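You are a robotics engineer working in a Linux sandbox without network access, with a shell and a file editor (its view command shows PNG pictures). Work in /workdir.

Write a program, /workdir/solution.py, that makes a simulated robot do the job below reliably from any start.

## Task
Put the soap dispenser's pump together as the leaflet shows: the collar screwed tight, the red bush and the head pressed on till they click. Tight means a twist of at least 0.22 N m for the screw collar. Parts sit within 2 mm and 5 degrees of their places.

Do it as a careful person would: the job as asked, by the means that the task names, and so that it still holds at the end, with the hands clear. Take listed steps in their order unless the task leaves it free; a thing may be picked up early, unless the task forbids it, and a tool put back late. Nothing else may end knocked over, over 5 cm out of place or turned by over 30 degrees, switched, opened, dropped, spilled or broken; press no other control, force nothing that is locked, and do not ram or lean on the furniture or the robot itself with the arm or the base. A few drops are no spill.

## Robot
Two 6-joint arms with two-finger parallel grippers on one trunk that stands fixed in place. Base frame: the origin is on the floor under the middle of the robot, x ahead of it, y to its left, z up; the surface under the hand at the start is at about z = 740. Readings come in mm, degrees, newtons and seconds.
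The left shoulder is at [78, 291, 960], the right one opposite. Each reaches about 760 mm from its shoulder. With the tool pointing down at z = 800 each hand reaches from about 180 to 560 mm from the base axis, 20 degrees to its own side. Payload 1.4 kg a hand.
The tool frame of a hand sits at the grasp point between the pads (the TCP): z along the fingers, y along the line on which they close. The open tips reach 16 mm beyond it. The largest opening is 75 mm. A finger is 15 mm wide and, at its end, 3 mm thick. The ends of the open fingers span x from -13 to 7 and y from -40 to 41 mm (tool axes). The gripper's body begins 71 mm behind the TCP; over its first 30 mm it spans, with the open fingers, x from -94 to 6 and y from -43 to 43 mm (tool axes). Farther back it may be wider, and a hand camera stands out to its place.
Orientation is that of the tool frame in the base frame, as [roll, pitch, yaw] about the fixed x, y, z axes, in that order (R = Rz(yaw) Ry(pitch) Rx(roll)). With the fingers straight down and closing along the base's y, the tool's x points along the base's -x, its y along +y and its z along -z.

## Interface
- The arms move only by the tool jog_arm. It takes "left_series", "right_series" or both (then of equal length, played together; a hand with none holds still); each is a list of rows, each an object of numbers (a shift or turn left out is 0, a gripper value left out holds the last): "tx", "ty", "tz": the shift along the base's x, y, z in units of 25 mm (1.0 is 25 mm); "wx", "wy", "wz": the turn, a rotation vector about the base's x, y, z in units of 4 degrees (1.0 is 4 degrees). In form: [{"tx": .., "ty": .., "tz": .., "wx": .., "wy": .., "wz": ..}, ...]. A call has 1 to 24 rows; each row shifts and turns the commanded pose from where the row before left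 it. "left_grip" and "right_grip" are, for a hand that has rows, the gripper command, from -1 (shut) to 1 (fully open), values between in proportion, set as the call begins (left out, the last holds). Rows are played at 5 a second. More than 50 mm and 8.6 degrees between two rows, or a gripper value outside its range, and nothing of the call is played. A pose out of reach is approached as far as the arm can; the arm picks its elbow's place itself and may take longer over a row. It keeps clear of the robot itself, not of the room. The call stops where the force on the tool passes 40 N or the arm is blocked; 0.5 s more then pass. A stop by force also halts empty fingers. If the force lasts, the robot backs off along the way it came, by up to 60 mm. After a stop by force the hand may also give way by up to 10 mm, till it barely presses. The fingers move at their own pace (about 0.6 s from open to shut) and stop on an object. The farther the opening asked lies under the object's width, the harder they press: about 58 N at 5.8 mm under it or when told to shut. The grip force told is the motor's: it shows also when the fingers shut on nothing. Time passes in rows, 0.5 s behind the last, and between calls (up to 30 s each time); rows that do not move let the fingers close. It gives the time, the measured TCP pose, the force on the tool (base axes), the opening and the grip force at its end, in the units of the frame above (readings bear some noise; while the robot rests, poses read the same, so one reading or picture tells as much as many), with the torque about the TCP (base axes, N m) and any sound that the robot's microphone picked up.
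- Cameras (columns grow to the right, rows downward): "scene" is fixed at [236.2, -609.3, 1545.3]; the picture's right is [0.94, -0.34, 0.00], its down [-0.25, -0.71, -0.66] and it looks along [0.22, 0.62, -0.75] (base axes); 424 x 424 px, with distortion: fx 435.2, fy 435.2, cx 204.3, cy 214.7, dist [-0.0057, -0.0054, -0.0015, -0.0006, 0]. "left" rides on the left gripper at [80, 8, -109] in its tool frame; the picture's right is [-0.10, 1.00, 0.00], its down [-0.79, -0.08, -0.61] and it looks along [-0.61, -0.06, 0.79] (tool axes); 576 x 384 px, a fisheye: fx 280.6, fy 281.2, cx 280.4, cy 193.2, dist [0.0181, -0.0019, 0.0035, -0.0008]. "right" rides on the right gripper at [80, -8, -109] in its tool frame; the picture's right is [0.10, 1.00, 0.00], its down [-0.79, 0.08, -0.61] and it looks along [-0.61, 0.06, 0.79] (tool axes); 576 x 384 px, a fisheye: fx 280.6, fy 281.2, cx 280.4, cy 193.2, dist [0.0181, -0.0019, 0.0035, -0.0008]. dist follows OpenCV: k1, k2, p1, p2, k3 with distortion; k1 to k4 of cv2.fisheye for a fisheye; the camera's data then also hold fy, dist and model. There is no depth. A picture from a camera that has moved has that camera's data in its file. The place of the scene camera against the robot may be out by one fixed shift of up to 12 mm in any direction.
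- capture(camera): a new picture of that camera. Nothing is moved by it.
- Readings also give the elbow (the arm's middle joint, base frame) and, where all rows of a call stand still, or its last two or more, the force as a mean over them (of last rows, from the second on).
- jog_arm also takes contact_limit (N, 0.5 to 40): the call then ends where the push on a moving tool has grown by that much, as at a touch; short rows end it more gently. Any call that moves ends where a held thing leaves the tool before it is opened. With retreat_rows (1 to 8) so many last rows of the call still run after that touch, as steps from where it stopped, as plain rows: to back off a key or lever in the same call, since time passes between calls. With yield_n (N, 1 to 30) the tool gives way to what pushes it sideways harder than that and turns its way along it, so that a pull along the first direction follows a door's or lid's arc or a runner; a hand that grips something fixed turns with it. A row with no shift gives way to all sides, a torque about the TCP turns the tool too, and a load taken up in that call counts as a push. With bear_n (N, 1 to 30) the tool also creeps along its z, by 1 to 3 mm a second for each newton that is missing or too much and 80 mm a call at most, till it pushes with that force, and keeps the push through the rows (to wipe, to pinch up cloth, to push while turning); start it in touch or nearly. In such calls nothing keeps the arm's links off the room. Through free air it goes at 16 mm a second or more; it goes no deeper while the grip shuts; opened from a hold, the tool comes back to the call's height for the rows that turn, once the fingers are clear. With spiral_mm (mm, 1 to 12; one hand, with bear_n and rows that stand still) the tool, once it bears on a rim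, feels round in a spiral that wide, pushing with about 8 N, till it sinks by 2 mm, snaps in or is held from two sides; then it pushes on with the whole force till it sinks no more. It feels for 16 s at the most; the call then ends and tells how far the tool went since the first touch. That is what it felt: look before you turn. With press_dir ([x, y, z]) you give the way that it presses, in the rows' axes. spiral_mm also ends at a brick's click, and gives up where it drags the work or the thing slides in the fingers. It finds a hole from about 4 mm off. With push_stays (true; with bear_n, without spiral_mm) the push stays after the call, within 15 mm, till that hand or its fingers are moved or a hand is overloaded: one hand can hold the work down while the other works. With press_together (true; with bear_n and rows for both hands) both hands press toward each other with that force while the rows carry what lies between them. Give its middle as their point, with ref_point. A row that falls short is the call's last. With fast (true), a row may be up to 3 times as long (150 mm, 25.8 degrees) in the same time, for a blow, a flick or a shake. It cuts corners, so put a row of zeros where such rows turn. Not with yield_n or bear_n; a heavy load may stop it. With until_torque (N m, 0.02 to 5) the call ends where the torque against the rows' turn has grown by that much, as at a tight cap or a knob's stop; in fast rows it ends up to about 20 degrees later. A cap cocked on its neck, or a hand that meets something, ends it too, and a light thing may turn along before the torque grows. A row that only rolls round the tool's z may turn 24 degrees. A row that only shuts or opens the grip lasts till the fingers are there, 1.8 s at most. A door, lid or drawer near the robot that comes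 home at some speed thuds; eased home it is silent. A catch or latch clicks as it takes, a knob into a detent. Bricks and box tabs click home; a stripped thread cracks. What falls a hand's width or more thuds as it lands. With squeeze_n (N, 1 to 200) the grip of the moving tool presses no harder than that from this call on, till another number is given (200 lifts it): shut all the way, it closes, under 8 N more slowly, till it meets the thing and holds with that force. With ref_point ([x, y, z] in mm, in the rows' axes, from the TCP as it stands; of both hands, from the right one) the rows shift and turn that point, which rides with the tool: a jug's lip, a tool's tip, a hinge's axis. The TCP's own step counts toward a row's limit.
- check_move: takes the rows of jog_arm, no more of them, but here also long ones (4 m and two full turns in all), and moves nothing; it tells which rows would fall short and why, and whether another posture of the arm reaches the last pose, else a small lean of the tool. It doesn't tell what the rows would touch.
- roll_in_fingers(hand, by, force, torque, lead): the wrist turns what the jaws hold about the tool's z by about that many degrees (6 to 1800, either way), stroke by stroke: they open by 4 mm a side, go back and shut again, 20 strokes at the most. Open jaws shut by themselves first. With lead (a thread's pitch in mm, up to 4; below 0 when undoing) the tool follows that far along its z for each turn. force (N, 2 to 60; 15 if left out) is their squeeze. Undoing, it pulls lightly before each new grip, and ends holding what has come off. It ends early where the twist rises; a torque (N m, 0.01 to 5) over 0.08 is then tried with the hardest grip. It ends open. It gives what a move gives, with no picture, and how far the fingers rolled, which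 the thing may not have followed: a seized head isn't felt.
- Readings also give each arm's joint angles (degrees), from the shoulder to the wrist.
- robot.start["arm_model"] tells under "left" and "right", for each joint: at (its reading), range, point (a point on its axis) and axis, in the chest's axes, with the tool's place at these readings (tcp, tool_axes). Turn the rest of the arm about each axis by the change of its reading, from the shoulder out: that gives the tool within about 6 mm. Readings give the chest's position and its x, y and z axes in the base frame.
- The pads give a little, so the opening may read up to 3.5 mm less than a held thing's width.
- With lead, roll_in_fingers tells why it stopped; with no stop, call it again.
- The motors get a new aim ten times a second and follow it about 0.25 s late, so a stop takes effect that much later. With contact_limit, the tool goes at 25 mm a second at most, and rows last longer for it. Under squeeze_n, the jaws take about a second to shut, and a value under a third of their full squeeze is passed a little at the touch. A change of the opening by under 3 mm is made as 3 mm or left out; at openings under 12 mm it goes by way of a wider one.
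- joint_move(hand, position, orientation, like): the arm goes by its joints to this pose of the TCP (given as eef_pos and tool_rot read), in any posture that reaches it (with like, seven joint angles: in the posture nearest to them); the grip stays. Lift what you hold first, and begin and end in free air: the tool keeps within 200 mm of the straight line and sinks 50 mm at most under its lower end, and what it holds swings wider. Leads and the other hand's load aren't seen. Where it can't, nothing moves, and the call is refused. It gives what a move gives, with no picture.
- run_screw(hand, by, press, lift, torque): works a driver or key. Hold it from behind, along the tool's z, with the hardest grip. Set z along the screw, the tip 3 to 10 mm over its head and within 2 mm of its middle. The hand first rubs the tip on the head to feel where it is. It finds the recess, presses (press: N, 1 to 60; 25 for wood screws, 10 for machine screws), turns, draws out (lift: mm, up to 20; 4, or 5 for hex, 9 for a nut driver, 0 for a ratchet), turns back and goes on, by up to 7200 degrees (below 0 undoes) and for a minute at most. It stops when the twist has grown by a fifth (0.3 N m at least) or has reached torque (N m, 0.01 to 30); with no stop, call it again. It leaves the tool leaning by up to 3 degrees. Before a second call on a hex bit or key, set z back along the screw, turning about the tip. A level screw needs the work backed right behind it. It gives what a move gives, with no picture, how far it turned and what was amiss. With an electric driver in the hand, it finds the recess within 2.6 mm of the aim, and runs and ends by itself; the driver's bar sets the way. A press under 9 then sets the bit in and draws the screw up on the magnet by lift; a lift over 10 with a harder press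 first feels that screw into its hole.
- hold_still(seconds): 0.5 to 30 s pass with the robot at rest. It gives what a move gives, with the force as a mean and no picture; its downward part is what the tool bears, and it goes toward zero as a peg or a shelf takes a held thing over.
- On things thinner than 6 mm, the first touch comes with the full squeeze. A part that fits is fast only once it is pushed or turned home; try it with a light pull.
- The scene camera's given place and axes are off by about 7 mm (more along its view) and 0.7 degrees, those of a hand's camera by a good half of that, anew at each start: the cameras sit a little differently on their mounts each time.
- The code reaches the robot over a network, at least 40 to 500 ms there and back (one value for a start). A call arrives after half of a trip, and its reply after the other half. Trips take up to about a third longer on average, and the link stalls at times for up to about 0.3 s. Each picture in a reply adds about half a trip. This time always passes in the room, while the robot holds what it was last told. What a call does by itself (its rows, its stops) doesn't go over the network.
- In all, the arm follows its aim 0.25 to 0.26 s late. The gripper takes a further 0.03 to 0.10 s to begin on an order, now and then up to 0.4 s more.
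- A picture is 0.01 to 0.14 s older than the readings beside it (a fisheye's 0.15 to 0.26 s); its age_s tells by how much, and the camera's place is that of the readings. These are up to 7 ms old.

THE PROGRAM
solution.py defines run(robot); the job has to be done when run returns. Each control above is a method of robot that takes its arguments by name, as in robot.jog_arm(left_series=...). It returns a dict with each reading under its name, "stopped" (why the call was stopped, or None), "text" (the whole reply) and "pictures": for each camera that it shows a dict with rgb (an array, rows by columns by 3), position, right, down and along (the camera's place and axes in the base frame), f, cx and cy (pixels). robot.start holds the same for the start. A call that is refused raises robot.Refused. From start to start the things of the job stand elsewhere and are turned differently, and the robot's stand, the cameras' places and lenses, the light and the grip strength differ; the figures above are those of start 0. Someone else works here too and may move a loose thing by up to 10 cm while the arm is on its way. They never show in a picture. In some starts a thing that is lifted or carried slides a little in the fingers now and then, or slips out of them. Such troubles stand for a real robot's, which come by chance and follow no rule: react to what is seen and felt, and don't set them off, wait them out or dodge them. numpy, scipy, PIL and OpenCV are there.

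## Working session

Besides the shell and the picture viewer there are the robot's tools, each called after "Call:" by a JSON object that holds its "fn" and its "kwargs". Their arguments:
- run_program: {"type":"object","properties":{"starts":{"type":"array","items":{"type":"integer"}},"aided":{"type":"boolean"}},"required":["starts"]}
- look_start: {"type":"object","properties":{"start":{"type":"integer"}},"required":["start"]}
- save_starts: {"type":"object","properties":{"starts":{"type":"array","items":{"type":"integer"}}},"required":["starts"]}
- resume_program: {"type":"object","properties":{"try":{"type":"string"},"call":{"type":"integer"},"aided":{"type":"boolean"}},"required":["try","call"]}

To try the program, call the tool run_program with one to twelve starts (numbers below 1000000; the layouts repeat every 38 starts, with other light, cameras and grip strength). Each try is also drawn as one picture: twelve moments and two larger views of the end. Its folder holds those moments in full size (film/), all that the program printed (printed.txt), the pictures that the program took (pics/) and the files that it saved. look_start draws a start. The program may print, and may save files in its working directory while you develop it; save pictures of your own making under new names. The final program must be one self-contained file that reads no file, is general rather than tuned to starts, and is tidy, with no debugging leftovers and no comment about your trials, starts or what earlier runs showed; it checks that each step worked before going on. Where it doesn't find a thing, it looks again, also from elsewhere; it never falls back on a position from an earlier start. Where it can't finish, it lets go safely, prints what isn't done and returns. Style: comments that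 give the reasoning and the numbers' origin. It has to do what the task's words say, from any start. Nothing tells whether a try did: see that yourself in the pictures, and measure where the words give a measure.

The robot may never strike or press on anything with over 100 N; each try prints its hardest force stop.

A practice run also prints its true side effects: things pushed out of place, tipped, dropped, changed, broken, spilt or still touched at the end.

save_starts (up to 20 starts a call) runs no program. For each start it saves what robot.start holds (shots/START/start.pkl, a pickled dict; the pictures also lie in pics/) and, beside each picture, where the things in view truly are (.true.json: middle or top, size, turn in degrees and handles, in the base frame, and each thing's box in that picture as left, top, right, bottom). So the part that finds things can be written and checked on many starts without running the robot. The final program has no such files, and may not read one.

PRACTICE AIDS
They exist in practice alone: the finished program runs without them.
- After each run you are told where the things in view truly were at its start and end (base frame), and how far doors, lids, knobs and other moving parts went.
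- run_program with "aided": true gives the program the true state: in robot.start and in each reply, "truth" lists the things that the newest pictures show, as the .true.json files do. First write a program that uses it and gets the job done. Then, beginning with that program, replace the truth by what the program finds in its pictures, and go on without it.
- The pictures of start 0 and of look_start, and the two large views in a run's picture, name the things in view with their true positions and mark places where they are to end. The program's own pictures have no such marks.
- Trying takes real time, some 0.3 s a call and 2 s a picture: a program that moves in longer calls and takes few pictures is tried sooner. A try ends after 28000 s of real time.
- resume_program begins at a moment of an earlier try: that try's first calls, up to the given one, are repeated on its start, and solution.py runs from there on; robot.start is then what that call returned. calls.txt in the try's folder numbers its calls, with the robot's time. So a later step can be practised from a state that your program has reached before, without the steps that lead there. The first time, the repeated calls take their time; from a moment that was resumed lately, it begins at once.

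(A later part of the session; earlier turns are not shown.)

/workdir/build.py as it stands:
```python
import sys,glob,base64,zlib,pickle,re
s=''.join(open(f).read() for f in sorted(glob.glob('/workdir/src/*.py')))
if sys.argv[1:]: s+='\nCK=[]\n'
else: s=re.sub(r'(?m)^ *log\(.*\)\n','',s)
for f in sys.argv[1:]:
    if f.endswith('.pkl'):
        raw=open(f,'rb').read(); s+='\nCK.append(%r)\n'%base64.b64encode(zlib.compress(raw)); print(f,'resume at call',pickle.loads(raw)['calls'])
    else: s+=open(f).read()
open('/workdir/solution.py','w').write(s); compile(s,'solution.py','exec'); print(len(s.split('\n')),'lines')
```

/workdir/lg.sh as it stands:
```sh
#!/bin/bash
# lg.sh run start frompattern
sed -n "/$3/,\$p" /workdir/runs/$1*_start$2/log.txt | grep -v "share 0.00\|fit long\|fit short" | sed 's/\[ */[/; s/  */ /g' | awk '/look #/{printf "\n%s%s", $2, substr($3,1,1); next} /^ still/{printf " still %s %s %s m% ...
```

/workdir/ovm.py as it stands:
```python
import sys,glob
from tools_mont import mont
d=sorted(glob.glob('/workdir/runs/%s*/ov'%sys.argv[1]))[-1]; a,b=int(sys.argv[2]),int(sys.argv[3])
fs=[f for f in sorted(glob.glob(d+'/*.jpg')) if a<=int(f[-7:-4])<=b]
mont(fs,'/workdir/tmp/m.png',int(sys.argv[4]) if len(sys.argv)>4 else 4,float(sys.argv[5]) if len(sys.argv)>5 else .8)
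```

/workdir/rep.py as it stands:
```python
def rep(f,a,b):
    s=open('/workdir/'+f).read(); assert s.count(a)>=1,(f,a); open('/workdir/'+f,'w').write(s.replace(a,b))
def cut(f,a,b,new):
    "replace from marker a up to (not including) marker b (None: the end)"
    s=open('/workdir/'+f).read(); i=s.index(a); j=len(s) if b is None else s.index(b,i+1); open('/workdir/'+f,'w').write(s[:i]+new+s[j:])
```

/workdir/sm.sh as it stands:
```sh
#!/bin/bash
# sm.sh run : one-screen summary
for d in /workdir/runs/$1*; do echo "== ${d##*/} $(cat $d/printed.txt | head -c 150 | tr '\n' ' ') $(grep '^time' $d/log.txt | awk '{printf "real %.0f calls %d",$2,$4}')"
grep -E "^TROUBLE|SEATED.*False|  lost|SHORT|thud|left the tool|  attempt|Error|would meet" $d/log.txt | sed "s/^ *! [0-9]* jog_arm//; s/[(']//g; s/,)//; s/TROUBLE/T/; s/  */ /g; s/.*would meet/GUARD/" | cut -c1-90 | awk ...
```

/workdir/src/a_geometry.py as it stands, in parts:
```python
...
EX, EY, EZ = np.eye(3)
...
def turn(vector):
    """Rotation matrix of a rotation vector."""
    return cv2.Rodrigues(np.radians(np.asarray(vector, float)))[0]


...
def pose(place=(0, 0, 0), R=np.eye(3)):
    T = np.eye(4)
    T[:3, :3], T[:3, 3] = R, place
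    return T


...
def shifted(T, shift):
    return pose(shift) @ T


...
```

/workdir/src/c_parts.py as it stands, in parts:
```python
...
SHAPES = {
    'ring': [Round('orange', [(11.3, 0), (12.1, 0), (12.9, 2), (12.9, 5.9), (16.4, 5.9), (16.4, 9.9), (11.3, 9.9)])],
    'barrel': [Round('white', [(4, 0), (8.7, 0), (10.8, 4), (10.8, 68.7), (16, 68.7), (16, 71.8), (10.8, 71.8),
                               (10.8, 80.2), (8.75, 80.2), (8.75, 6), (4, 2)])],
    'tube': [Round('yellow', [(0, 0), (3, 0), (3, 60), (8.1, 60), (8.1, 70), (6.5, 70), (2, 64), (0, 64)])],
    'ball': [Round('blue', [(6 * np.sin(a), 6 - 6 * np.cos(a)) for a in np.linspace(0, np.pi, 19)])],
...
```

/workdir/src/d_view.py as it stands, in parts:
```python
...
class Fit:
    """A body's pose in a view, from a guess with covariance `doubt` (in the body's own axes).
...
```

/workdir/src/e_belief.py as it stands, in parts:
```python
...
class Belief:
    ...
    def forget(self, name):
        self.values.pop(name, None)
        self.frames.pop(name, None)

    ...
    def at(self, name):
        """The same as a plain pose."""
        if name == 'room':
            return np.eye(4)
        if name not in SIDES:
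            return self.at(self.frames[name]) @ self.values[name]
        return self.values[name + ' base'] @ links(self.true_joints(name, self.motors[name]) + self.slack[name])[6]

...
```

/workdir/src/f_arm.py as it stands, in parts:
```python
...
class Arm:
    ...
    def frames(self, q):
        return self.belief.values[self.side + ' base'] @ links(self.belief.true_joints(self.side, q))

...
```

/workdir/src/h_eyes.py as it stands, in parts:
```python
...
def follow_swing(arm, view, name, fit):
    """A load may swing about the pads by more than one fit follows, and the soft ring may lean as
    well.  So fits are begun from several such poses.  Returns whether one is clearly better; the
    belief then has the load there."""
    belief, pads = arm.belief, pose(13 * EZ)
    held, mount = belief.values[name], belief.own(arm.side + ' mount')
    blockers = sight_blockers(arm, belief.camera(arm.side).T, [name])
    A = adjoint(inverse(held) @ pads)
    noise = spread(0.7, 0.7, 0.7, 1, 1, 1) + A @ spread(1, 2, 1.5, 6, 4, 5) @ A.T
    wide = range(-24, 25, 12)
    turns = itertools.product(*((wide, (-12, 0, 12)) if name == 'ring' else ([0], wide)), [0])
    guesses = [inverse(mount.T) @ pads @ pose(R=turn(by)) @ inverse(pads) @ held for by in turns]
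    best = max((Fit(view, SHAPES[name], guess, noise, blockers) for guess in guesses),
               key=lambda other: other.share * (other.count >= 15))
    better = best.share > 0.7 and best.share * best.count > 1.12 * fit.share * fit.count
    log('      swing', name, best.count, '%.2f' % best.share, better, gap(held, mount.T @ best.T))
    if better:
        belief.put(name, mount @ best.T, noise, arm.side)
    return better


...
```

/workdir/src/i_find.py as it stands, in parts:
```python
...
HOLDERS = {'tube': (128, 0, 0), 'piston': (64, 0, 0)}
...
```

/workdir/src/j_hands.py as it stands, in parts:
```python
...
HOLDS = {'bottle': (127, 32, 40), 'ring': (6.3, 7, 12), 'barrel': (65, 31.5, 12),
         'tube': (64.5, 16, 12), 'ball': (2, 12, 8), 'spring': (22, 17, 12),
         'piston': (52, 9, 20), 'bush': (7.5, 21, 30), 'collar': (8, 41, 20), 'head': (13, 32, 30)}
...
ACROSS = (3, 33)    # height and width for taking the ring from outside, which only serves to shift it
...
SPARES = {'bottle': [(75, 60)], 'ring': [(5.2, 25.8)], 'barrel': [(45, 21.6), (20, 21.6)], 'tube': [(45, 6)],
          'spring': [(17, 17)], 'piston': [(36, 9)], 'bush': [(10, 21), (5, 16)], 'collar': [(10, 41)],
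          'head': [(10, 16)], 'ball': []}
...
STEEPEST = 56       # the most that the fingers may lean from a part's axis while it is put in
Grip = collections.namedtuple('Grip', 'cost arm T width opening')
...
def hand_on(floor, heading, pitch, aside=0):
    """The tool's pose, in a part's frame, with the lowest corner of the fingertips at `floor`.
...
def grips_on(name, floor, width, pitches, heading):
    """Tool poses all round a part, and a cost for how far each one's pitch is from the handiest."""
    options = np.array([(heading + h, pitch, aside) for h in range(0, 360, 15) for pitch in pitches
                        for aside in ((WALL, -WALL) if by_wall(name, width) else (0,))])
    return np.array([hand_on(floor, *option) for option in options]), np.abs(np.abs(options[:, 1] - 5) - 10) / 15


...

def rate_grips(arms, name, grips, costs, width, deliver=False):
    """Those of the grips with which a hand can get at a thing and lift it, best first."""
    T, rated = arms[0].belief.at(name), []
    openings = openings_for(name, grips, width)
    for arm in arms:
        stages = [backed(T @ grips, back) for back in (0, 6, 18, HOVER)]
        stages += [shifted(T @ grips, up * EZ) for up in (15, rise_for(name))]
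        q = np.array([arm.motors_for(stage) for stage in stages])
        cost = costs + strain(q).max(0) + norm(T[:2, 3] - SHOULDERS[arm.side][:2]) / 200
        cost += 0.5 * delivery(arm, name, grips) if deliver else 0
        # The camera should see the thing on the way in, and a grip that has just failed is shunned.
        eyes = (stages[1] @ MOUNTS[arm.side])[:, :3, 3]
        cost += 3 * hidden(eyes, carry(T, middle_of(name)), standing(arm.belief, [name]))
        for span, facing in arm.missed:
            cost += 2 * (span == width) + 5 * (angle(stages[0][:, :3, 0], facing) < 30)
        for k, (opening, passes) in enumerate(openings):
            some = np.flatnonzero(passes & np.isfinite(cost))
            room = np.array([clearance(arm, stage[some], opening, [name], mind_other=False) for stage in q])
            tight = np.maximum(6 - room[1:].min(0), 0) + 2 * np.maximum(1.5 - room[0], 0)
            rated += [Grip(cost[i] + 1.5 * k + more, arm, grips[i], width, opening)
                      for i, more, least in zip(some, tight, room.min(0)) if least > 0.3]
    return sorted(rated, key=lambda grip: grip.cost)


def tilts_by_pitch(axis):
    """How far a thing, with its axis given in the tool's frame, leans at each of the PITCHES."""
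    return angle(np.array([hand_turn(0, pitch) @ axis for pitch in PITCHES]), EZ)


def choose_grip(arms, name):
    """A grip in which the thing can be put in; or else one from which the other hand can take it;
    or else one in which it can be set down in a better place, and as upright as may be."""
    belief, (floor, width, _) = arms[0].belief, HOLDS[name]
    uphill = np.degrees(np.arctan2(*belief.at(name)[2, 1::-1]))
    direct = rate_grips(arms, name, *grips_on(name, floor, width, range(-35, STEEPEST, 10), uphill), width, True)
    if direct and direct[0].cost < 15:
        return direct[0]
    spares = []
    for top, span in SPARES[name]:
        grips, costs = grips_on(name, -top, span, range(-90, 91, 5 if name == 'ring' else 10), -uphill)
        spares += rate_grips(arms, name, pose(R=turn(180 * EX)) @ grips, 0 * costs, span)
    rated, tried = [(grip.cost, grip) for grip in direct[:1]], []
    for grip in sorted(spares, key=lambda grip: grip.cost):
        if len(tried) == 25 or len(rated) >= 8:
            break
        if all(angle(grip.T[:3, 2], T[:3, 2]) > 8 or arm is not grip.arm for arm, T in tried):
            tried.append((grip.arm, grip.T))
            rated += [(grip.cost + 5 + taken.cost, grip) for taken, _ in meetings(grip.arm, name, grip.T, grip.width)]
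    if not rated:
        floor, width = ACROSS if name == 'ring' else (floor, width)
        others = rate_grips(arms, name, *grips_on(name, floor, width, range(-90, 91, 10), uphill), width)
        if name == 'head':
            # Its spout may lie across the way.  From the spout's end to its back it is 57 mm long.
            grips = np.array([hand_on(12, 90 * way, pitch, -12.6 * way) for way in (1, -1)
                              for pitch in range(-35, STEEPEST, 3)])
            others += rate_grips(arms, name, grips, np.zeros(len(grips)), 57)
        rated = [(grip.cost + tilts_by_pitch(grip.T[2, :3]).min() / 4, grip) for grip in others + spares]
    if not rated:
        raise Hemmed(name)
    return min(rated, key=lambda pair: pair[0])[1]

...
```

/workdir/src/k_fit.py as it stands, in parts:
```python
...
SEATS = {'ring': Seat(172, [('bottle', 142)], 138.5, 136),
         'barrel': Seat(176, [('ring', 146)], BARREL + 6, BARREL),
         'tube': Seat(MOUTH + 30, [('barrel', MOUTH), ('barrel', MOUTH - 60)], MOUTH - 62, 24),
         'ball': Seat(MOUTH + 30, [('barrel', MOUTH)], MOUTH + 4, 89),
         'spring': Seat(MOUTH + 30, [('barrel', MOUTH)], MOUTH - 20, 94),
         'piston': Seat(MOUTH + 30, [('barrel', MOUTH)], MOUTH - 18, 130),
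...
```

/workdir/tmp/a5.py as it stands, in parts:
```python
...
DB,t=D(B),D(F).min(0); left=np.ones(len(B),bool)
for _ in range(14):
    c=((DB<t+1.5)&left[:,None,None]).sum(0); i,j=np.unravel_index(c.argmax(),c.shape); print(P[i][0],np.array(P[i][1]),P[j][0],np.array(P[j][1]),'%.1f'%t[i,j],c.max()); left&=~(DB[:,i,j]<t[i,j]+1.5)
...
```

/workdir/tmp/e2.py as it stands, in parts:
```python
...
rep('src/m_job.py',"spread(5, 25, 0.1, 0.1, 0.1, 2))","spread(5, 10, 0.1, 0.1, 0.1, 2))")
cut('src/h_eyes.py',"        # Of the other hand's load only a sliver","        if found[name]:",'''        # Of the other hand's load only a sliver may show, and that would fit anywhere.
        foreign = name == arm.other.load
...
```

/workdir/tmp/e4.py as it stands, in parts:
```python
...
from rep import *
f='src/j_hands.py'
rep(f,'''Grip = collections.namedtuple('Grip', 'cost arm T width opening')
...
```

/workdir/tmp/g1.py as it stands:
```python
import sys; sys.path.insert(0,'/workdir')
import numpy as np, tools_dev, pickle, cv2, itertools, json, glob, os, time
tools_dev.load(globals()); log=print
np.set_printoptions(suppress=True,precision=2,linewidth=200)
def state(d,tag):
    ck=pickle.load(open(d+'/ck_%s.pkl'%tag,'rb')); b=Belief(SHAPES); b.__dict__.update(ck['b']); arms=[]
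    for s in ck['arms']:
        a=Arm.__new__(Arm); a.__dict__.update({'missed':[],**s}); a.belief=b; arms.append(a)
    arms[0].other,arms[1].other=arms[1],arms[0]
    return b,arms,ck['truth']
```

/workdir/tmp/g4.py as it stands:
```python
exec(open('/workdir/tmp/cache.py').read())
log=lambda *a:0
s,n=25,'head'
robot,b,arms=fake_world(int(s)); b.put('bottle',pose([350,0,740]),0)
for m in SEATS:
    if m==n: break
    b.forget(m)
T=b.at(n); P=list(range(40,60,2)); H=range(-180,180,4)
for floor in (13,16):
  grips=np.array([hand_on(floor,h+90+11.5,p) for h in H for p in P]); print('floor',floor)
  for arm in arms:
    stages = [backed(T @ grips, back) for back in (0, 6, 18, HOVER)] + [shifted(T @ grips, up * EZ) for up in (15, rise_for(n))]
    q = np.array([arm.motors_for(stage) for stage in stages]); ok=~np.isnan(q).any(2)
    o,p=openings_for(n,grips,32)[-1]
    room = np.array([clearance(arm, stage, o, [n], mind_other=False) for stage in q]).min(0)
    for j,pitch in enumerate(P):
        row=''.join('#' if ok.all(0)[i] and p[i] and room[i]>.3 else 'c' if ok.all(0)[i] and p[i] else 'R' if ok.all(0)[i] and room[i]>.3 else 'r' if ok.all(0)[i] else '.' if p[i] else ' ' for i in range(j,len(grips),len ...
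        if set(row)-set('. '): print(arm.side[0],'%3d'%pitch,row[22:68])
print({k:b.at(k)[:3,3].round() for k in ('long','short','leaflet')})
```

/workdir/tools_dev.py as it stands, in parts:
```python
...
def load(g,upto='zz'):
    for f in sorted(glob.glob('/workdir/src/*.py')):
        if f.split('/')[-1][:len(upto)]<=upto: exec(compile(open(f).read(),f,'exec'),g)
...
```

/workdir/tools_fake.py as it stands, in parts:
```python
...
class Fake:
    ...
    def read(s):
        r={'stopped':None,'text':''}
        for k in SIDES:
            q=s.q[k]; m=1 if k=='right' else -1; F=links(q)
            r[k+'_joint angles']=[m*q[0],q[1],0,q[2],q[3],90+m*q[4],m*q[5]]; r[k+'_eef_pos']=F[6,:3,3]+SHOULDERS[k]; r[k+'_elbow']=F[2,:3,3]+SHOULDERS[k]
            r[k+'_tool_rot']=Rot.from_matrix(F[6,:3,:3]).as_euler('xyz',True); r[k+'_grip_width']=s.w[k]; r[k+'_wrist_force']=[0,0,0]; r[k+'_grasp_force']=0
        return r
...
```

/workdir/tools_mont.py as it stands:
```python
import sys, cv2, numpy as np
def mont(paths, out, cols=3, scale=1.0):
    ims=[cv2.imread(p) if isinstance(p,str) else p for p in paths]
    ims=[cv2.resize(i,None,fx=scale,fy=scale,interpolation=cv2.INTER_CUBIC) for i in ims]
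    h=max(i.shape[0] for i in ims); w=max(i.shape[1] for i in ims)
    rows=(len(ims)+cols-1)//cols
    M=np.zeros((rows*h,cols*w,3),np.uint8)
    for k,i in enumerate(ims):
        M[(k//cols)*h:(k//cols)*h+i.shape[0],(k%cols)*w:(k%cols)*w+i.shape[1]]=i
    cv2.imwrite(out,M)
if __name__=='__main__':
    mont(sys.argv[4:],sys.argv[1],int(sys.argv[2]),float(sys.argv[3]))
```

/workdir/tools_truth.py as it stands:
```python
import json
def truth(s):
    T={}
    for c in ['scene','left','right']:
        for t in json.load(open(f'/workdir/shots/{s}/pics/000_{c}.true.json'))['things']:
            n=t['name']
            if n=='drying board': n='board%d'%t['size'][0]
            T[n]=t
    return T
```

```bash
cd /workdir && cat tmp/s2.py; ls shots | tr '\n' ' '; python3 -c "
import json;print(json.load(open('shots/1/pics/000_scene.true.json')))" 2>&1 | cut -c1-900
```

```text
"kinematic dry run of the insertions at the station"
exec(open('/workdir/tmp/cache.py').read())
from tools_truth import truth
Arm.photo=lambda s:None
def look(arm,names,*a,**k): return {n:True for n in names}
_route=route; NR=[0]
def route(*a):
    r=_route(*a); NR[0]+=r is None; return r
def peer(arms,name):
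    belief=arms[0].belief; mouth, top = on_axis(belief, 'barrel', MOUTH), on_axis(belief, 'barrel', 95)
    for arm in arms:
        own = bearing(arm, mouth); q = vantage(arm, np.array([mouth, top]), own + np.arange(-60, 61, 20), own, (150, 175, 200), (90,))
        if q is not None: make_way(arm, q[None]); travel(arm, q, opening=OPEN); return True
    raise Trouble('no peer')
_fingers=Arm.fingers
for s in [int(a) for a in sys.argv[1:]]:
    robot,b,arms=fake_world(s); t0=time.time(); print(s,end=' '); NR[0]=0
    for t in truth(s).values():
        n=tname(t)
        if n not in b.values and n in SHAPES: b.put(n,pose([*t['centre'][:2],740]),spread(1,1,1,1,1,1))
    log=lambda *a:0
    spot=choose_station(arms); print(spot,end=' ')
    if spot is not None: b.put('bottle',pose([*spot,740]),0)
    for n in [n for n in SEATS if n in b.values]:
        try:
            v=close_looks(arms,n,35); robot.stop=HOLDS[n][1]; arm=pick(arms,n); insert(arm); release(arm,'bottle',np.zeros((6,6)),60 if n in('bush','collar') else 30)
            stand_on_axis(b,n,SEATS[n].rest,.5)
            if n in('tube','ball','spring'): peer([arm,arm.other],n)
            print('%s%d'%(arm.side[0],len(v)),end=' ')
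        except Trouble as e:
            print(n,'<%s>'%e,end=' '); [attempt(back_off,a) for a in arms]; b.put(n,pose(SEATS[n].rest*EZ),0,'bottle')
            for a in arms: a.load=None
    print('noroute',NR[0],'calls',robot.calls,'%.0fs'%(time.time()-t0),flush=True)
0 1 10 11 12 13 14 15 16 17 18 19 2 20 21 22 23 24 25 26 27 28 29 3 30 31 32 33 34 35 36 37 38 39 4 5 6 7 8 9 {'time_s': 0.0, 'things': [{'name': 'soap dispenser', 'centre': [536.0, -88.0, 811.0], 'size': [60.0, 60.0, 142.0], 'yaw': 104.0, 'tilt': 0, 'foot_top_z': [740.0, 882.0], 'box': [165, 199, 195, 259]}, {'name': 'seal ring', 'centre': [415.0, -260.0, 745.0], 'size': [33.0, 33.0, 10.0], 'yaw': 90.0, 'tilt': 0, 'foot_top_z': [740.0, 750.0], 'box': [245, 194, 259, 205]}, {'name': 'pump barrel', 'centre': [422.0, 190.0, 780.0], 'size': [32.0, 30.0, 80.0], 'yaw': 82.0, 'tilt': 0, 'foot_top_z': [740.0, 820.0], 'box': [187, 354, 206, 383]}, {'name': 'dip tube', 'centre': [565.0, -455.0, 789.0], 'size': [16.0, 16.0, 70.0], 'yaw': -81.0, 'tilt': 0, 'foot_top_z': [754.0, 824.0], 'box': [209, 110, 214, 117]}, {'name': 'valve ball', 'centre': [477.0, 236.0, 758.0], 'size': [12.0, 12.0, 12.0], 'yaw': -40.0, 'tilt': 0, 'foot_top_z': [752.0, 764.0], 'box': [157, 388, 164, 394]}, {'name': 'pump spring', '
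```

```bash
cd /workdir && python3 - <<'EOF'
from rep import *
rep('src/j_hands.py',"""        others = rate_grips(arms, name, *grips_on(name, floor, width, range(-90, 91, 10), uphill), width)
""","""        others = rate_grips(arms, name, *grips_on(name, floor, width, range(-90, 91, 10), uphill), width)
        others += grips_from_foot(arms, name, floor + 8, width)
""")
cut('src/j_hands.py',"    spares = []\n","    rated, tried =","""    spares = [grip for top, span in SPARES[name] for grip in grips_from_foot(arms, name, top, span)]
""")
rep('src/j_hands.py',"def tilts_by_pitch(axis):",'''def grips_from_foot(arms, name, top, width):
    """Rated grips that come from the thing's foot, with the fingertips up to the height `top`."""
    grips, _ = grips_on(name, -top, width, range(-90, 91, 5 if name == 'ring' else 10), -uphill(arms, name))
    return rate_grips(arms, name, pose(R=turn(180 * EX)) @ grips, np.zeros(len(grips)), width)


def tilts_by_pitch(axis):''')
rep('src/j_hands.py',"def grips_from_foot(",'''def uphill(arms, name):
    """The heading, in a thing's own frame, of its upper side: the fingers come from there if it lies."""
    return np.degrees(np.arctan2(*arms[0].belief.at(name)[2, 1::-1]))


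def grips_from_foot(''')
rep('src/j_hands.py',"""    belief, (floor, width, _) = arms[0].belief, HOLDS[name]
    uphill = np.degrees(np.arctan2(*belief.at(name)[2, 1::-1]))
""","""    (floor, width, _), heading = HOLDS[name], uphill(arms, name)
""")
rep('src/j_hands.py',", uphill), width",", heading), width")
EOF
sed -n '/^def uphill/,/^def clasp/p' src/j_hands.py
cat > tmp/g3.py <<'EOF'
exec(open('/workdir/tmp/g1.py').read())
log=lambda *a:0
rng=np.random.default_rng(1)
runs=sorted(glob.glob('/workdir/runs/0[45]*_start*'))
_rg=rate_grips; N=[0]
def rate_grips(*a): N[0]+=1; return _rg(*a)
for L in range(38)[int(sys.argv[1])::2]:
    ds=[d for d in runs if int(d.split('start')[1])%38==L and os.path.exists(d+'/ck_ring.pkl') and os.path.exists(d+'/ck_bottle.pkl')]
    if not ds: print(L,'none'); continue
    d=ds[-1]; out=[]
    for name in ('bottle',*SEATS):
        res=''
        for k in range(4):
            b,arms,truth=state(d,'bottle' if name=='bottle' else 'ring')
            if name not in b.values: res='?'; break
            for n in SEATS:
                if n==name or name=='bottle': break
                b.forget(n)
            sh=np.r_[rng.normal(0,(9,6)),0]+(6,0,0)
            for n in b.frames:
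                if n in SHAPES and b.frames[n]=='room' and n!='bottle' or n==name: b.values[n]=shifted(b.values[n],sh+(n==name and n not in HOLDERS)*np.r_[rng.normal(0,1,2),0])
            N[0]=0
            try:
                g=choose_grip(arms,name); res+= '.' if N[0]==1 else 'h' if N[0]==1+len(SPARES[name]) else 'L'
            except Hemmed: res+='X'
        if res.strip('.'): out.append(name+':'+res)
    print(L,d[-12:],*out,flush=True)
EOF
export OMP_NUM_THREADS=1; time (python3 tmp/g3.py 0 > tmp/g3_0.txt 2>&1 &  python3 tmp/g3.py 1 > tmp/g3_1.txt 2>&1; wait); cat tmp/g3_0.txt tmp/g3_1.txt | sort -n
```

```text
def uphill(arms, name):
    """The heading, in a thing's own frame, of its upper side: the fingers come from there if it lies."""
    return np.degrees(np.arctan2(*arms[0].belief.at(name)[2, 1::-1]))


def grips_from_foot(arms, name, top, width):
    """Rated grips that come from the thing's foot, with the fingertips up to the height `top`."""
    grips, _ = grips_on(name, -top, width, range(-90, 91, 5 if name == 'ring' else 10), -uphill(arms, name))
    return rate_grips(arms, name, pose(R=turn(180 * EX)) @ grips, np.zeros(len(grips)), width)


def tilts_by_pitch(axis):
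    """How far a thing, with its axis given in the tool's frame, leans at each of the PITCHES."""
    return angle(np.array([hand_turn(0, pitch) @ axis for pitch in PITCHES]), EZ)


def choose_grip(arms, name):
    """A grip in which the thing can be put in; or else one from which the other hand can take it;
    or else one in which it can be set down in a better place, and as upright as may be."""
    (floor, width, _), heading = HOLDS[name], uphill(arms, name)
    direct = rate_grips(arms, name, *grips_on(name, floor, width, range(-35, STEEPEST, 10), heading), width, True)
    if direct and direct[0].cost < 15:
        return direct[0]
    spares = [grip for top, span in SPARES[name] for grip in grips_from_foot(arms, name, top, span)]
    rated, tried = [(grip.cost, grip) for grip in direct[:1]], []
    for grip in sorted(spares, key=lambda grip: grip.cost):
        if len(tried) == 25 or len(rated) >= 8:
            break
        if all(angle(grip.T[:3, 2], T[:3, 2]) > 8 or arm is not grip.arm for arm, T in tried):
            tried.append((grip.arm, grip.T))
            rated += [(grip.cost + 5 + taken.cost, grip) for taken, _ in meetings(grip.arm, name, grip.T, grip.width)]
    if not rated:
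        floor, width = ACROSS if name == 'ring' else (floor, width)
        others = rate_grips(arms, name, *grips_on(name, floor, width, range(-90, 91, 10), heading), width)
        others += grips_from_foot(arms, name, floor + 8, width)
        if name == 'head':
            # Its spout may lie across the way.  From the spout's end to its back it is 57 mm long.
            grips = np.array([hand_on(12, 90 * way, pitch, -12.6 * way) for way in (1, -1)
                              for pitch in range(-35, STEEPEST, 3)])
            others += rate_grips(arms, name, grips, np.zeros(len(grips)), 57)
        rated = [(grip.cost + tilts_by_pitch(grip.T[2, :3]).min() / 4, grip) for grip in others + spares]
    if not rated:
        raise Hemmed(name)
    return min(rated, key=lambda pair: pair[0])[1]


def clasp(name, grip):
Still running in the background as job /tmp/bash_jobs.1000/a5c621e90b92 (pid 14491).
```

```bash
cd /workdir; ls /tmp/bash_jobs.1000/a5c621e90b92/; cat /tmp/bash_jobs.1000/a5c621e90b92/rc 2>/dev/null; cat tmp/g3_0.txt tmp/g3_1.txt | sort -n; pgrep -af g3.py
```

```text
pid
rc
stderr
stdout
waiter
0
0 059_start228 bush:hhhh
1 059_start229 spring:hhhh bush:LLXX
2 059_start230
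3 059_start231 bush:hhhh
4 059_start232
5 059_start233
6 059_start234 barrel:hhhh
7 059_start235
8 s/049_start8
9 s/050_start9
10 054_start200
11 054_start201 head:hhhh
12 054_start202 barrel:hhhh ball:?
13 057_start203 ring:LLLL head:...L
14 056_start204 barrel:hhhh bush:hhhh
15 054_start205
16 054_start206
17 055_start207 ring:LLLL
18 058_start208
19 058_start209
20 058_start210
21 058_start211 ring:LLLL
22 058_start212
23 058_start213
24 058_start214
25 058_start215 head:LLLL
26 /051_start26
27 /051_start27
28 /051_start28
29 /051_start29 ring:LLLL
30 /051_start30
31 /051_start31 ring:LLLL
32 052_start108 barrel:hhhh
33 052_start109
34 052_start110 bush:?
35 052_start111
36 052_start112
37 052_start113
```

```bash
cd /workdir && python3 - <<'EOF'
from rep import *
rep('src/j_hands.py',"""        others += grips_from_foot(arms, name, floor + 8, width)
""","""        others += [grip for top in (floor + 8, floor + 13) for grip in grips_from_foot(arms, name, top, width)]
""")
s=open('tmp/g3.py').read()
s=s.replace("for L in range(38)[int(sys.argv[1])::2]:","for L,only in [(int(a.split(':')[0]),a.split(':')[1]) for a in sys.argv[1:]]:").replace("    for name in ('bottle',*SEATS):\n        res=''\n        for k in range(4):","    for name in [only]:\n        res=''\n        for k in range(10):")
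s=s.replace("res+= '.' if N[0]==1 else 'h' if N[0]==1+len(SPARES[name]) else 'L'","res+= ('.' if N[0]==1 else 'h' if N[0]==1+len(SPARES[name]) else 'L')+'%s%.0f '%(g.arm.side[0],g.cost)")
open('tmp/g4.py','w').write(s)
EOF
export OMP_NUM_THREADS=1; time (timeout 500 python3 tmp/g4.py 1:bush 21:ring 25:head > tmp/g3_0.txt 2>&1 &  timeout 500 python3 tmp/g4.py 29:ring 31:ring 1:spring > tmp/g3_1.txt 2>&1; wait); cat tmp/g3_0.txt tmp/g3_1.txt | sort -n
```

```text
1 059_start229 bush:Ll17 Ll14 XLl15 XXLl17 Ll15 Ll14 Ll14 
1 059_start229 spring:hr5 hr5 hr5 hr7 hr5 hr5 hr6 hr5 hr5 hr6 
21 058_start211 ring:Lr5 Lr4 Lr5 Lr5 Lr4 Lr5 Lr5 Lr4 Lr5 Lr4 
25 058_start215 head:.r9 .r8 Ll4 Ll6 Ll4 Ll5 Ll6 Ll5 Ll4 .r10 
29 /051_start29 ring:Lr4 Lr4 Lr4 Lr4 Lr4 Lr4 Lr4 Lr3 Lr4 Lr4 
31 /051_start31 ring:Lr3 Lr3 Lr3 Lr3 Lr3 Lr3 Lr3 Ll4 Lr3 Lr3 
real	2m43.781s
user	4m20.231s
sys	0m24.149s
```

```bash
cd /workdir && python3 - <<'EOF'
from rep import *
rep('src/j_hands.py','''def rate_grips(arms, name, grips, costs, width, deliver=False):
    """Those of the grips with which a hand can get at a thing and lift it, best first."""''','''def rate_grips(arms, name, grips, costs, width, deliver=False, clear=0.3):
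    """Those of the grips with which a hand can get at a thing and lift it, `clear` mm from all else.
    The best comes first."""''')
rep('src/j_hands.py',"""            rated += [Grip(cost[i] + 1.5 * k + more, arm, grips[i], width, opening)
                      for i, more, least in zip(some, tight, room.min(0)) if least > 0.3]
""","""            rated += [Grip(cost[i] + 1.5 * k + more + 10 * (least < 0), arm, grips[i], width, opening)
                      for i, more, least in zip(some, tight, room.min(0)) if least > clear]
""")
rep('src/j_hands.py',"def grips_from_foot(arms, name, top, width):","def grips_from_foot(arms, name, top, width, clear=0.3):")
rep('src/j_hands.py',"np.zeros(len(grips)), width)\n\n\ndef tilts","np.zeros(len(grips)), width, clear=clear)\n\n\ndef tilts")
cut('src/j_hands.py',"    if not rated:\n        floor, width = ACROSS","    if not rated:\n        raise Hemmed","""    if not rated:
        rated = [(grip.cost + tilts_by_pitch(grip.T[2, :3]).min() / 4, grip) for grip in makeshifts(arms, name) + spares]
""")
rep('src/j_hands.py',"def choose_grip(arms, name):",'''def makeshifts(arms, name):
    """Grips from all sides that only serve to shift a thing.  The fingers may brush its neighbours
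    by 2 mm, which the wrist yields to with half a newton."""
    floor, width = ACROSS if name == 'ring' else HOLDS[name][:2]
    grips, costs = grips_on(name, floor, width, range(-90, 91, 10), uphill(arms, name))
    rated = rate_grips(arms, name, grips, costs, width, clear=-2)
    for top in (floor + 8, floor + 13):
        rated += grips_from_foot(arms, name, top, width, -2)
    if name == 'head':
        # Its spout may lie across the way.  From the spout's end to its back it is 57 mm long.
        grips = np.array([hand_on(12, 90 * way, pitch, -12.6 * way) for way in (1, -1)
                          for pitch in range(-35, STEEPEST, 3)])
        rated += rate_grips(arms, name, grips, np.zeros(len(grips)), 57, clear=-2)
    return rated


def choose_grip(arms, name):''')
rep('src/j_hands.py',"""    (floor, width, _), heading = HOLDS[name], uphill(arms, name)
    direct = rate_grips(arms, name, *grips_on(name, floor, width, range(-35, STEEPEST, 10), heading), width, True)
""","""    floor, width, _ = HOLDS[name]
    grips, costs = grips_on(name, floor, width, range(-35, STEEPEST, 10), uphill(arms, name))
    direct = rate_grips(arms, name, grips, costs, width, deliver=True)
""")
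rep('src/j_hands.py',"""        rated = [(grip.cost + tilts_by_pitch(grip.T[2, :3]).min() / 4, grip) for grip in makeshifts(arms, name) + spares]
""","""        others = makeshifts(arms, name) + spares
        rated = [(grip.cost + tilts_by_pitch(grip.T[2, :3]).min() / 4, grip) for grip in others]
""")
s=open('tmp/g4.py').read().replace("except Hemmed: res+='X'","except Hemmed: res+='X(%.0f) '%sh[0]").replace("range(10)","range(14)"); open('tmp/g4.py','w').write(s)
EOF
export OMP_NUM_THREADS=1; time (timeout 400 python3 tmp/g4.py 1:bush > tmp/g3_0.txt 2>&1 &  timeout 400 python3 tmp/g4.py 25:head 21:ring > tmp/g3_1.txt 2>&1; wait); cat tmp/g3_0.txt tmp/g3_1.txt | sort -n; grep -v "^      \(fit\|try\|still\)" runs/059_start231/log.txt | grep -v "   look" | grep -B7 -A3 "TROUBLE" | cut -c1-150 | head -70
```

```text
    direct = rate_grips(arms, name, grips, costs, width, deliver=True)
    direct = rate_grips(arms, name, grips, costs, width, deliver=True)
    g=choose_grip(arms,name); res+= ('.' if N[0]==1 else 'h' if N[0]==1+len(SPARES[name]) else 'L')+'%s%.0f '%(g.arm.side[0],g.cost)
    g=choose_grip(arms,name); res+= ('.' if N[0]==1 else 'h' if N[0]==1+len(SPARES[name]) else 'L')+'%s%.0f '%(g.arm.side[0],g.cost)
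  File "/workdir/src/j_hands.py", line 156, in choose_grip
  File "/workdir/src/j_hands.py", line 156, in choose_grip
  File "/workdir/tmp/g4.py", line 24, in <module>
  File "/workdir/tmp/g4.py", line 24, in <module>
Traceback (most recent call last):
Traceback (most recent call last):
TypeError: rate_grips() got an unexpected keyword argument 'deliver'
TypeError: rate_grips() got an unexpected keyword argument 'deliver'
   locate bush 2 0.90
      bush    belief [574.33  68.74 747.85] tilt 179.9 sd [0.98 1.02 0.44] truth [579.0, 62.0, 747.0] 180 [740.0, 755.0]
grasp bush right cost 3.5 opening 30 pitch 130
   at grip [-0.29  0.17  0.38  0.35  0.32 -0.15]
   shut 17.6 25.5
   in hand bush lean 123 tips -7.6 opening 17.6 [ 1.19 -0.55 17.5 ]
grasp bush left cost 7.8 opening 35 pitch 15
TROUBLE ('bush',) a straight move leaves the reach of the arm
   in hand bush lean 133 tips -3.1 opening 17.6 [ 2.25 -0.7  10.3 ]
grasp bush left cost 9.3 opening 35 pitch 15
   at grip [ 0.16  0.7   0.19 -1.29  0.04  0.17]
--
      head    belief [599.8    1.83 753.16] tilt 0.1 sd [0.97 0.91 0.45] truth [603.0, -4.0, 753.0] 0 [740.0, 765.0]
grasp head right cost 6.6 opening 46 pitch 45
   at grip [-0.52 -0.18  0.5   0.78  0.06  0.09]
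   shut 30.8 31.5
      swing head 212 0.73 True [-10.56   9.23  -4.8   -3.01  -0.17  -5.85]
   in hand head lean 48 tips 16.9 opening 30.8 [ 8.7   2.18 39.51]
      swing head 210 0.80 False [ 2.45 -0.06  1.21 -0.46  0.04 -5.33]
TROUBLE ('head',) the head is not to be seen in the hand
   in hand head lean 49 tips 15.8 opening 30.8 [ 7.29  2.51 40.66]
TROUBLE ('head',) the head is not to be seen in the hand
   in hand head lean 49 tips 15.8 opening 30.8 [ 7.29  2.51 40.66]
TROUBLE ('head',) the head is not to be seen in the hand
   landing 48 tilt 6 drop 0
   landing 48 tilt 6 drop 0
   down [ 370.62 -210.23  737.3 ] tilt 0 [-1.3 -1.5  2.6]
real	0m0.989s
user	0m1.667s
sys	0m0.173s
```

```bash
cd /workdir && sed -i 's/def rate_grips(\*a): N\[0\]+=1; return _rg(\*a)/def rate_grips(*a,**k): N[0]+=1; return _rg(*a,**k)/' tmp/g3.py tmp/g4.py; export OMP_NUM_THREADS=1; (timeout 400 python3 tmp/g4.py 1:bush > tmp/g3_0.txt 2>&1 &  timeout 400 python3 tmp/g4.py 25:head 21:ring > tmp/g3_1.txt 2>&1; wait); cat tmp/g3_0.txt tmp/g3_1.txt | sort -n; ./lg.sh 059 231 "CHECKPOINT head" 200 | head -30; grep -h "swing" runs/05[1289]*/log.txt | awk '{print $2,$5}' | sort | uniq -c
```

```text
1 059_start229 bush:Ll16 Ll14 Ll27 Ll15 Ll29 Ll29 Ll17 Ll14 Ll14 Ll14 Ll25 Ll13 Ll14 Ll14 
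21 058_start211 ring:Lr5 Lr4 Lr5 Lr5 Lr4 Lr5 Lr5 Lr4 Lr5 Lr4 Lr5 Lr5 Lr5 Lr4 
25 058_start215 head:Ll4 Ll4 Ll4 Ll10 .r9 Ll4 Ll4 Ll6 Ll4 Ll4 Ll4 Ll4 Ll7 Ll4 

CHECKPOINT head call 522 real 1161 cpu 158
#180l bottle 62 0.02 s1.8;
#181l bottle 327 1.04 s0.9;
 try head [597.95 16.54 740. ] 0.37 0.0 -> 0.0 0.93 0.47
 try head [597.75 15.15 740. ] 0.34 0.0 -> 0.0 0.93 0.47
 locate head 2 0.93
#181l head 209 0.94 s1.8;
 head belief [599.8 1.83 753.16] tilt 0.1 sd [0.97 0.91 0.45] truth [603.0, -4.0, 753.0] 0 [740.0, 765.0]
grasp head right cost 6.6 opening 46 pitch 45
#182r head 201 0.81 s2.3;
#183r head 228 0.64 s1.4; head* 227 0.63 s1.0; head* 224 0.65 s1.5;
#184r head 250 0.63 s1.4; head* 251 0.63 s1.1; head* 246 0.64 s0.8;
 at grip [-0.52 -0.18 0.5 0.78 0.06 0.09]
 shut 30.8 31.5
#185r head 222 0.50 s4.0; head* 218 0.58 s4.5; head* 213 0.73 s4.5;
 swing head 212 0.73 True [-10.56 9.23 -4.8 -3.01 -0.17 -5.85] head 212 0.71 s2.0;
 in hand head lean 48 tips 16.9 opening 30.8 [8.7 2.18 39.51]
#186l bottle 223 0.98 s1.1; barrel 45 0.83 s3.7; collar 146 0.95 s1.7;
#187r still head 0.75 0.71 m1.00; head 216 0.76 s4.1; head* 216 0.72 s5.5; head* 213 0.73 s1.3;
 swing head 210 0.80 False [2.45 -0.06 1.21 -0.46 0.04 -5.33]
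#188l head 116 0.18 s5.9; head* 114 0.19 s4.6; head* 133 0.81 s5.5;
TROUBLE ('head',) the head is not to be seen in the hand
#189r still head 0.79 0.73 m0.17;
 in hand head lean 49 tips 15.8 opening 30.8 [7.29 2.51 40.66]
#190l bottle 225 1.00 s2.2; barrel 43 0.85 s1.4; collar 147 0.93 s1.5;
#191r still head 0.72 0.73 m0.40;
#192l head 110 0.17 s5.8; head* 109 0.25 s4.9; head* 122 0.72 s5.0;
TROUBLE ('head',) the head is not to be seen in the hand
#193r still head 0.76 0.73 m0.55;
      9 bush False
      1 bush True
     12 collar False
     12 head False
      1 head True
      6 piston False
     18 ring False
      1 ring True
      2 tube False
```

```bash
cd /workdir && python3 ovm.py 059_start231 181 188 4 0.75
```

```text
(no output)
```

View /workdir/tmp/m.png

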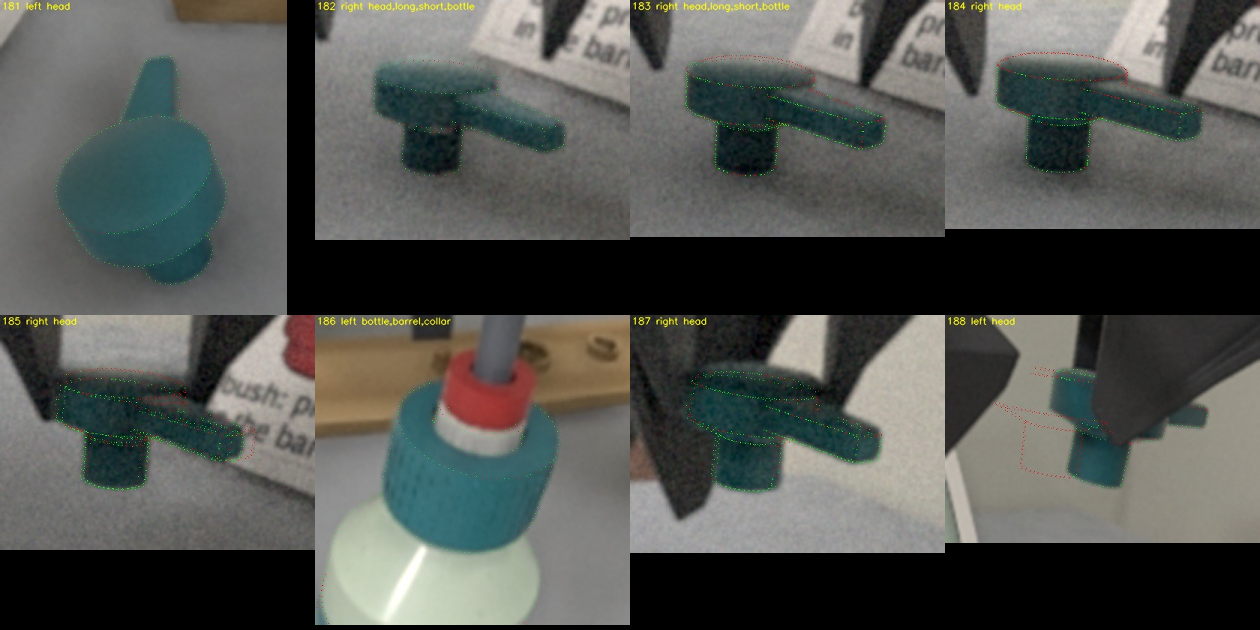

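```bash
cd /workdir && python3 - <<'EOF'
from rep import *
cut('src/h_eyes.py',"    best = max((Fit(view, SHAPES[name], guess, noise","    log('      swing'","""    fits = [Fit(view, SHAPES[name], guess, noise, blockers) for guess in guesses]
    best = max([fit] + [other for other in fits if other.count >= 15 and other.surprise < 4], key=lambda other: other.share)
    better = best.share > 0.7 and best.share * best.count > 1.12 * fit.share * fit.count
""")
rep('src/h_eyes.py',"""    best = max([fit] + [other for other in fits if other.count >= 15 and other.surprise < 4], key=lambda other: other.share)
""","""    fits = [other for other in fits if other.count >= 15 and other.surprise < 4]
    best = max([fit, *fits], key=lambda other: other.share)
""")
EOF
sed -n '/^def follow_swing/,/^def look/p' src/h_eyes.py; python3 build.py dev_hooks.py dev_run.py runs/059_start229/ck_bush.pkl
```

```text
def follow_swing(arm, view, name, fit):
    """A load may swing about the pads by more than one fit follows, and the soft ring may lean as
    well.  So fits are begun from several such poses.  Returns whether one is clearly better; the
    belief then has the load there."""
    belief, pads = arm.belief, pose(13 * EZ)
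    held, mount = belief.values[name], belief.own(arm.side + ' mount')
    blockers = sight_blockers(arm, belief.camera(arm.side).T, [name])
    A = adjoint(inverse(held) @ pads)
    noise = spread(0.7, 0.7, 0.7, 1, 1, 1) + A @ spread(1, 2, 1.5, 6, 4, 5) @ A.T
    wide = range(-24, 25, 12)
    turns = itertools.product(*((wide, (-12, 0, 12)) if name == 'ring' else ([0], wide)), [0])
    guesses = [inverse(mount.T) @ pads @ pose(R=turn(by)) @ inverse(pads) @ held for by in turns]
    fits = [Fit(view, SHAPES[name], guess, noise, blockers) for guess in guesses]
    fits = [other for other in fits if other.count >= 15 and other.surprise < 4]
    best = max([fit, *fits], key=lambda other: other.share)
    better = best.share > 0.7 and best.share * best.count > 1.12 * fit.share * fit.count
    log('      swing', name, best.count, '%.2f' % best.share, better, gap(held, mount.T @ best.T))
    if better:
        belief.put(name, mount @ best.T, noise, arm.side)
    return better


def look(arm, names, view=None, steady=()):
runs/059_start229/ck_bush.pkl resume at call 377
2871 lines
```

Call:
{"fn": "resume_program", "kwargs": {"try": "059_start229", "call": 377, "aided": true}}

```text
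start 229: the program ran to its end; ended at 1153 s after 274 calls; force stops 0; side effects: none; picture: runs/060_start229/film.png
truly, at the start (base frame, mm): soap dispenser middle [536.0, -88.0, 811.0], turned 104.0 degrees; seal ring middle [415.0, -260.0, 745.0], turned 90.0 degrees; pump barrel middle [422.0, 190.0, 780.0], turned 82.0 degrees; dip tube middle [565.0, -455.0, 789.0], turned -81.0 degrees; pump spring middle [589.0, -171.0, 748.0], turned -79.0 degrees; pump piston middle [555.0, -392.0, 785.0], turned -81.0 degrees; guide bush middle [603.0, 91.0, 750.0], turned 106.0 degrees; screw collar middle [428.0, -159.0, 751.0], turned 37.0 degrees; pump head middle [497.0, 86.0, 765.0], turned -118.0 degrees; drying board middle [544.0, -329.0, 777.0], turned -81.0 degrees
truly, at the end (base frame, mm): soap dispenser middle [359.0, 3.0, 811.0], turned 127.0 degrees; pump barrel middle [359.0, 3.0, 858.0], turned 42.0 degrees; pump piston middle [359.0, 3.0, 903.0], turned -28.0 degrees; guide bush middle [359.0, 3.0, 900.0], turned 165.0 degrees; screw collar middle [359.0, 3.0, 880.0], turned 49.0 degrees; pump head middle [351.0, 14.0, 937.0], turned -143.0 degrees; drying board middle [543.0, -330.0, 777.0], turned -81.0 degrees; drying board middle [533.0, 134.0, 771.0], turned -78.0 degrees
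The pump is put together.
```

```bash
cd /workdir && ./sm.sh 060 8 | cut -c1-150; grep "grasp bush\|landing" runs/060_start229/log.txt; python3 build.py dev_hooks.py dev_run.py
```

```text
== 060_start229 The pump is put together.  real 624 calls 651
   1x T bush the bush is not where it was
grasp bush left cost 6.5 opening 35 pitch 130
grasp bush right cost 10.7 opening 35 pitch 140
   landing 45 tilt 95 drop 1
   landing 45 tilt 94 drop 1
grasp bush right cost 2.7 opening 35 pitch 110
grasp bush left cost 10.7 opening 35 pitch 30
2869 lines
```

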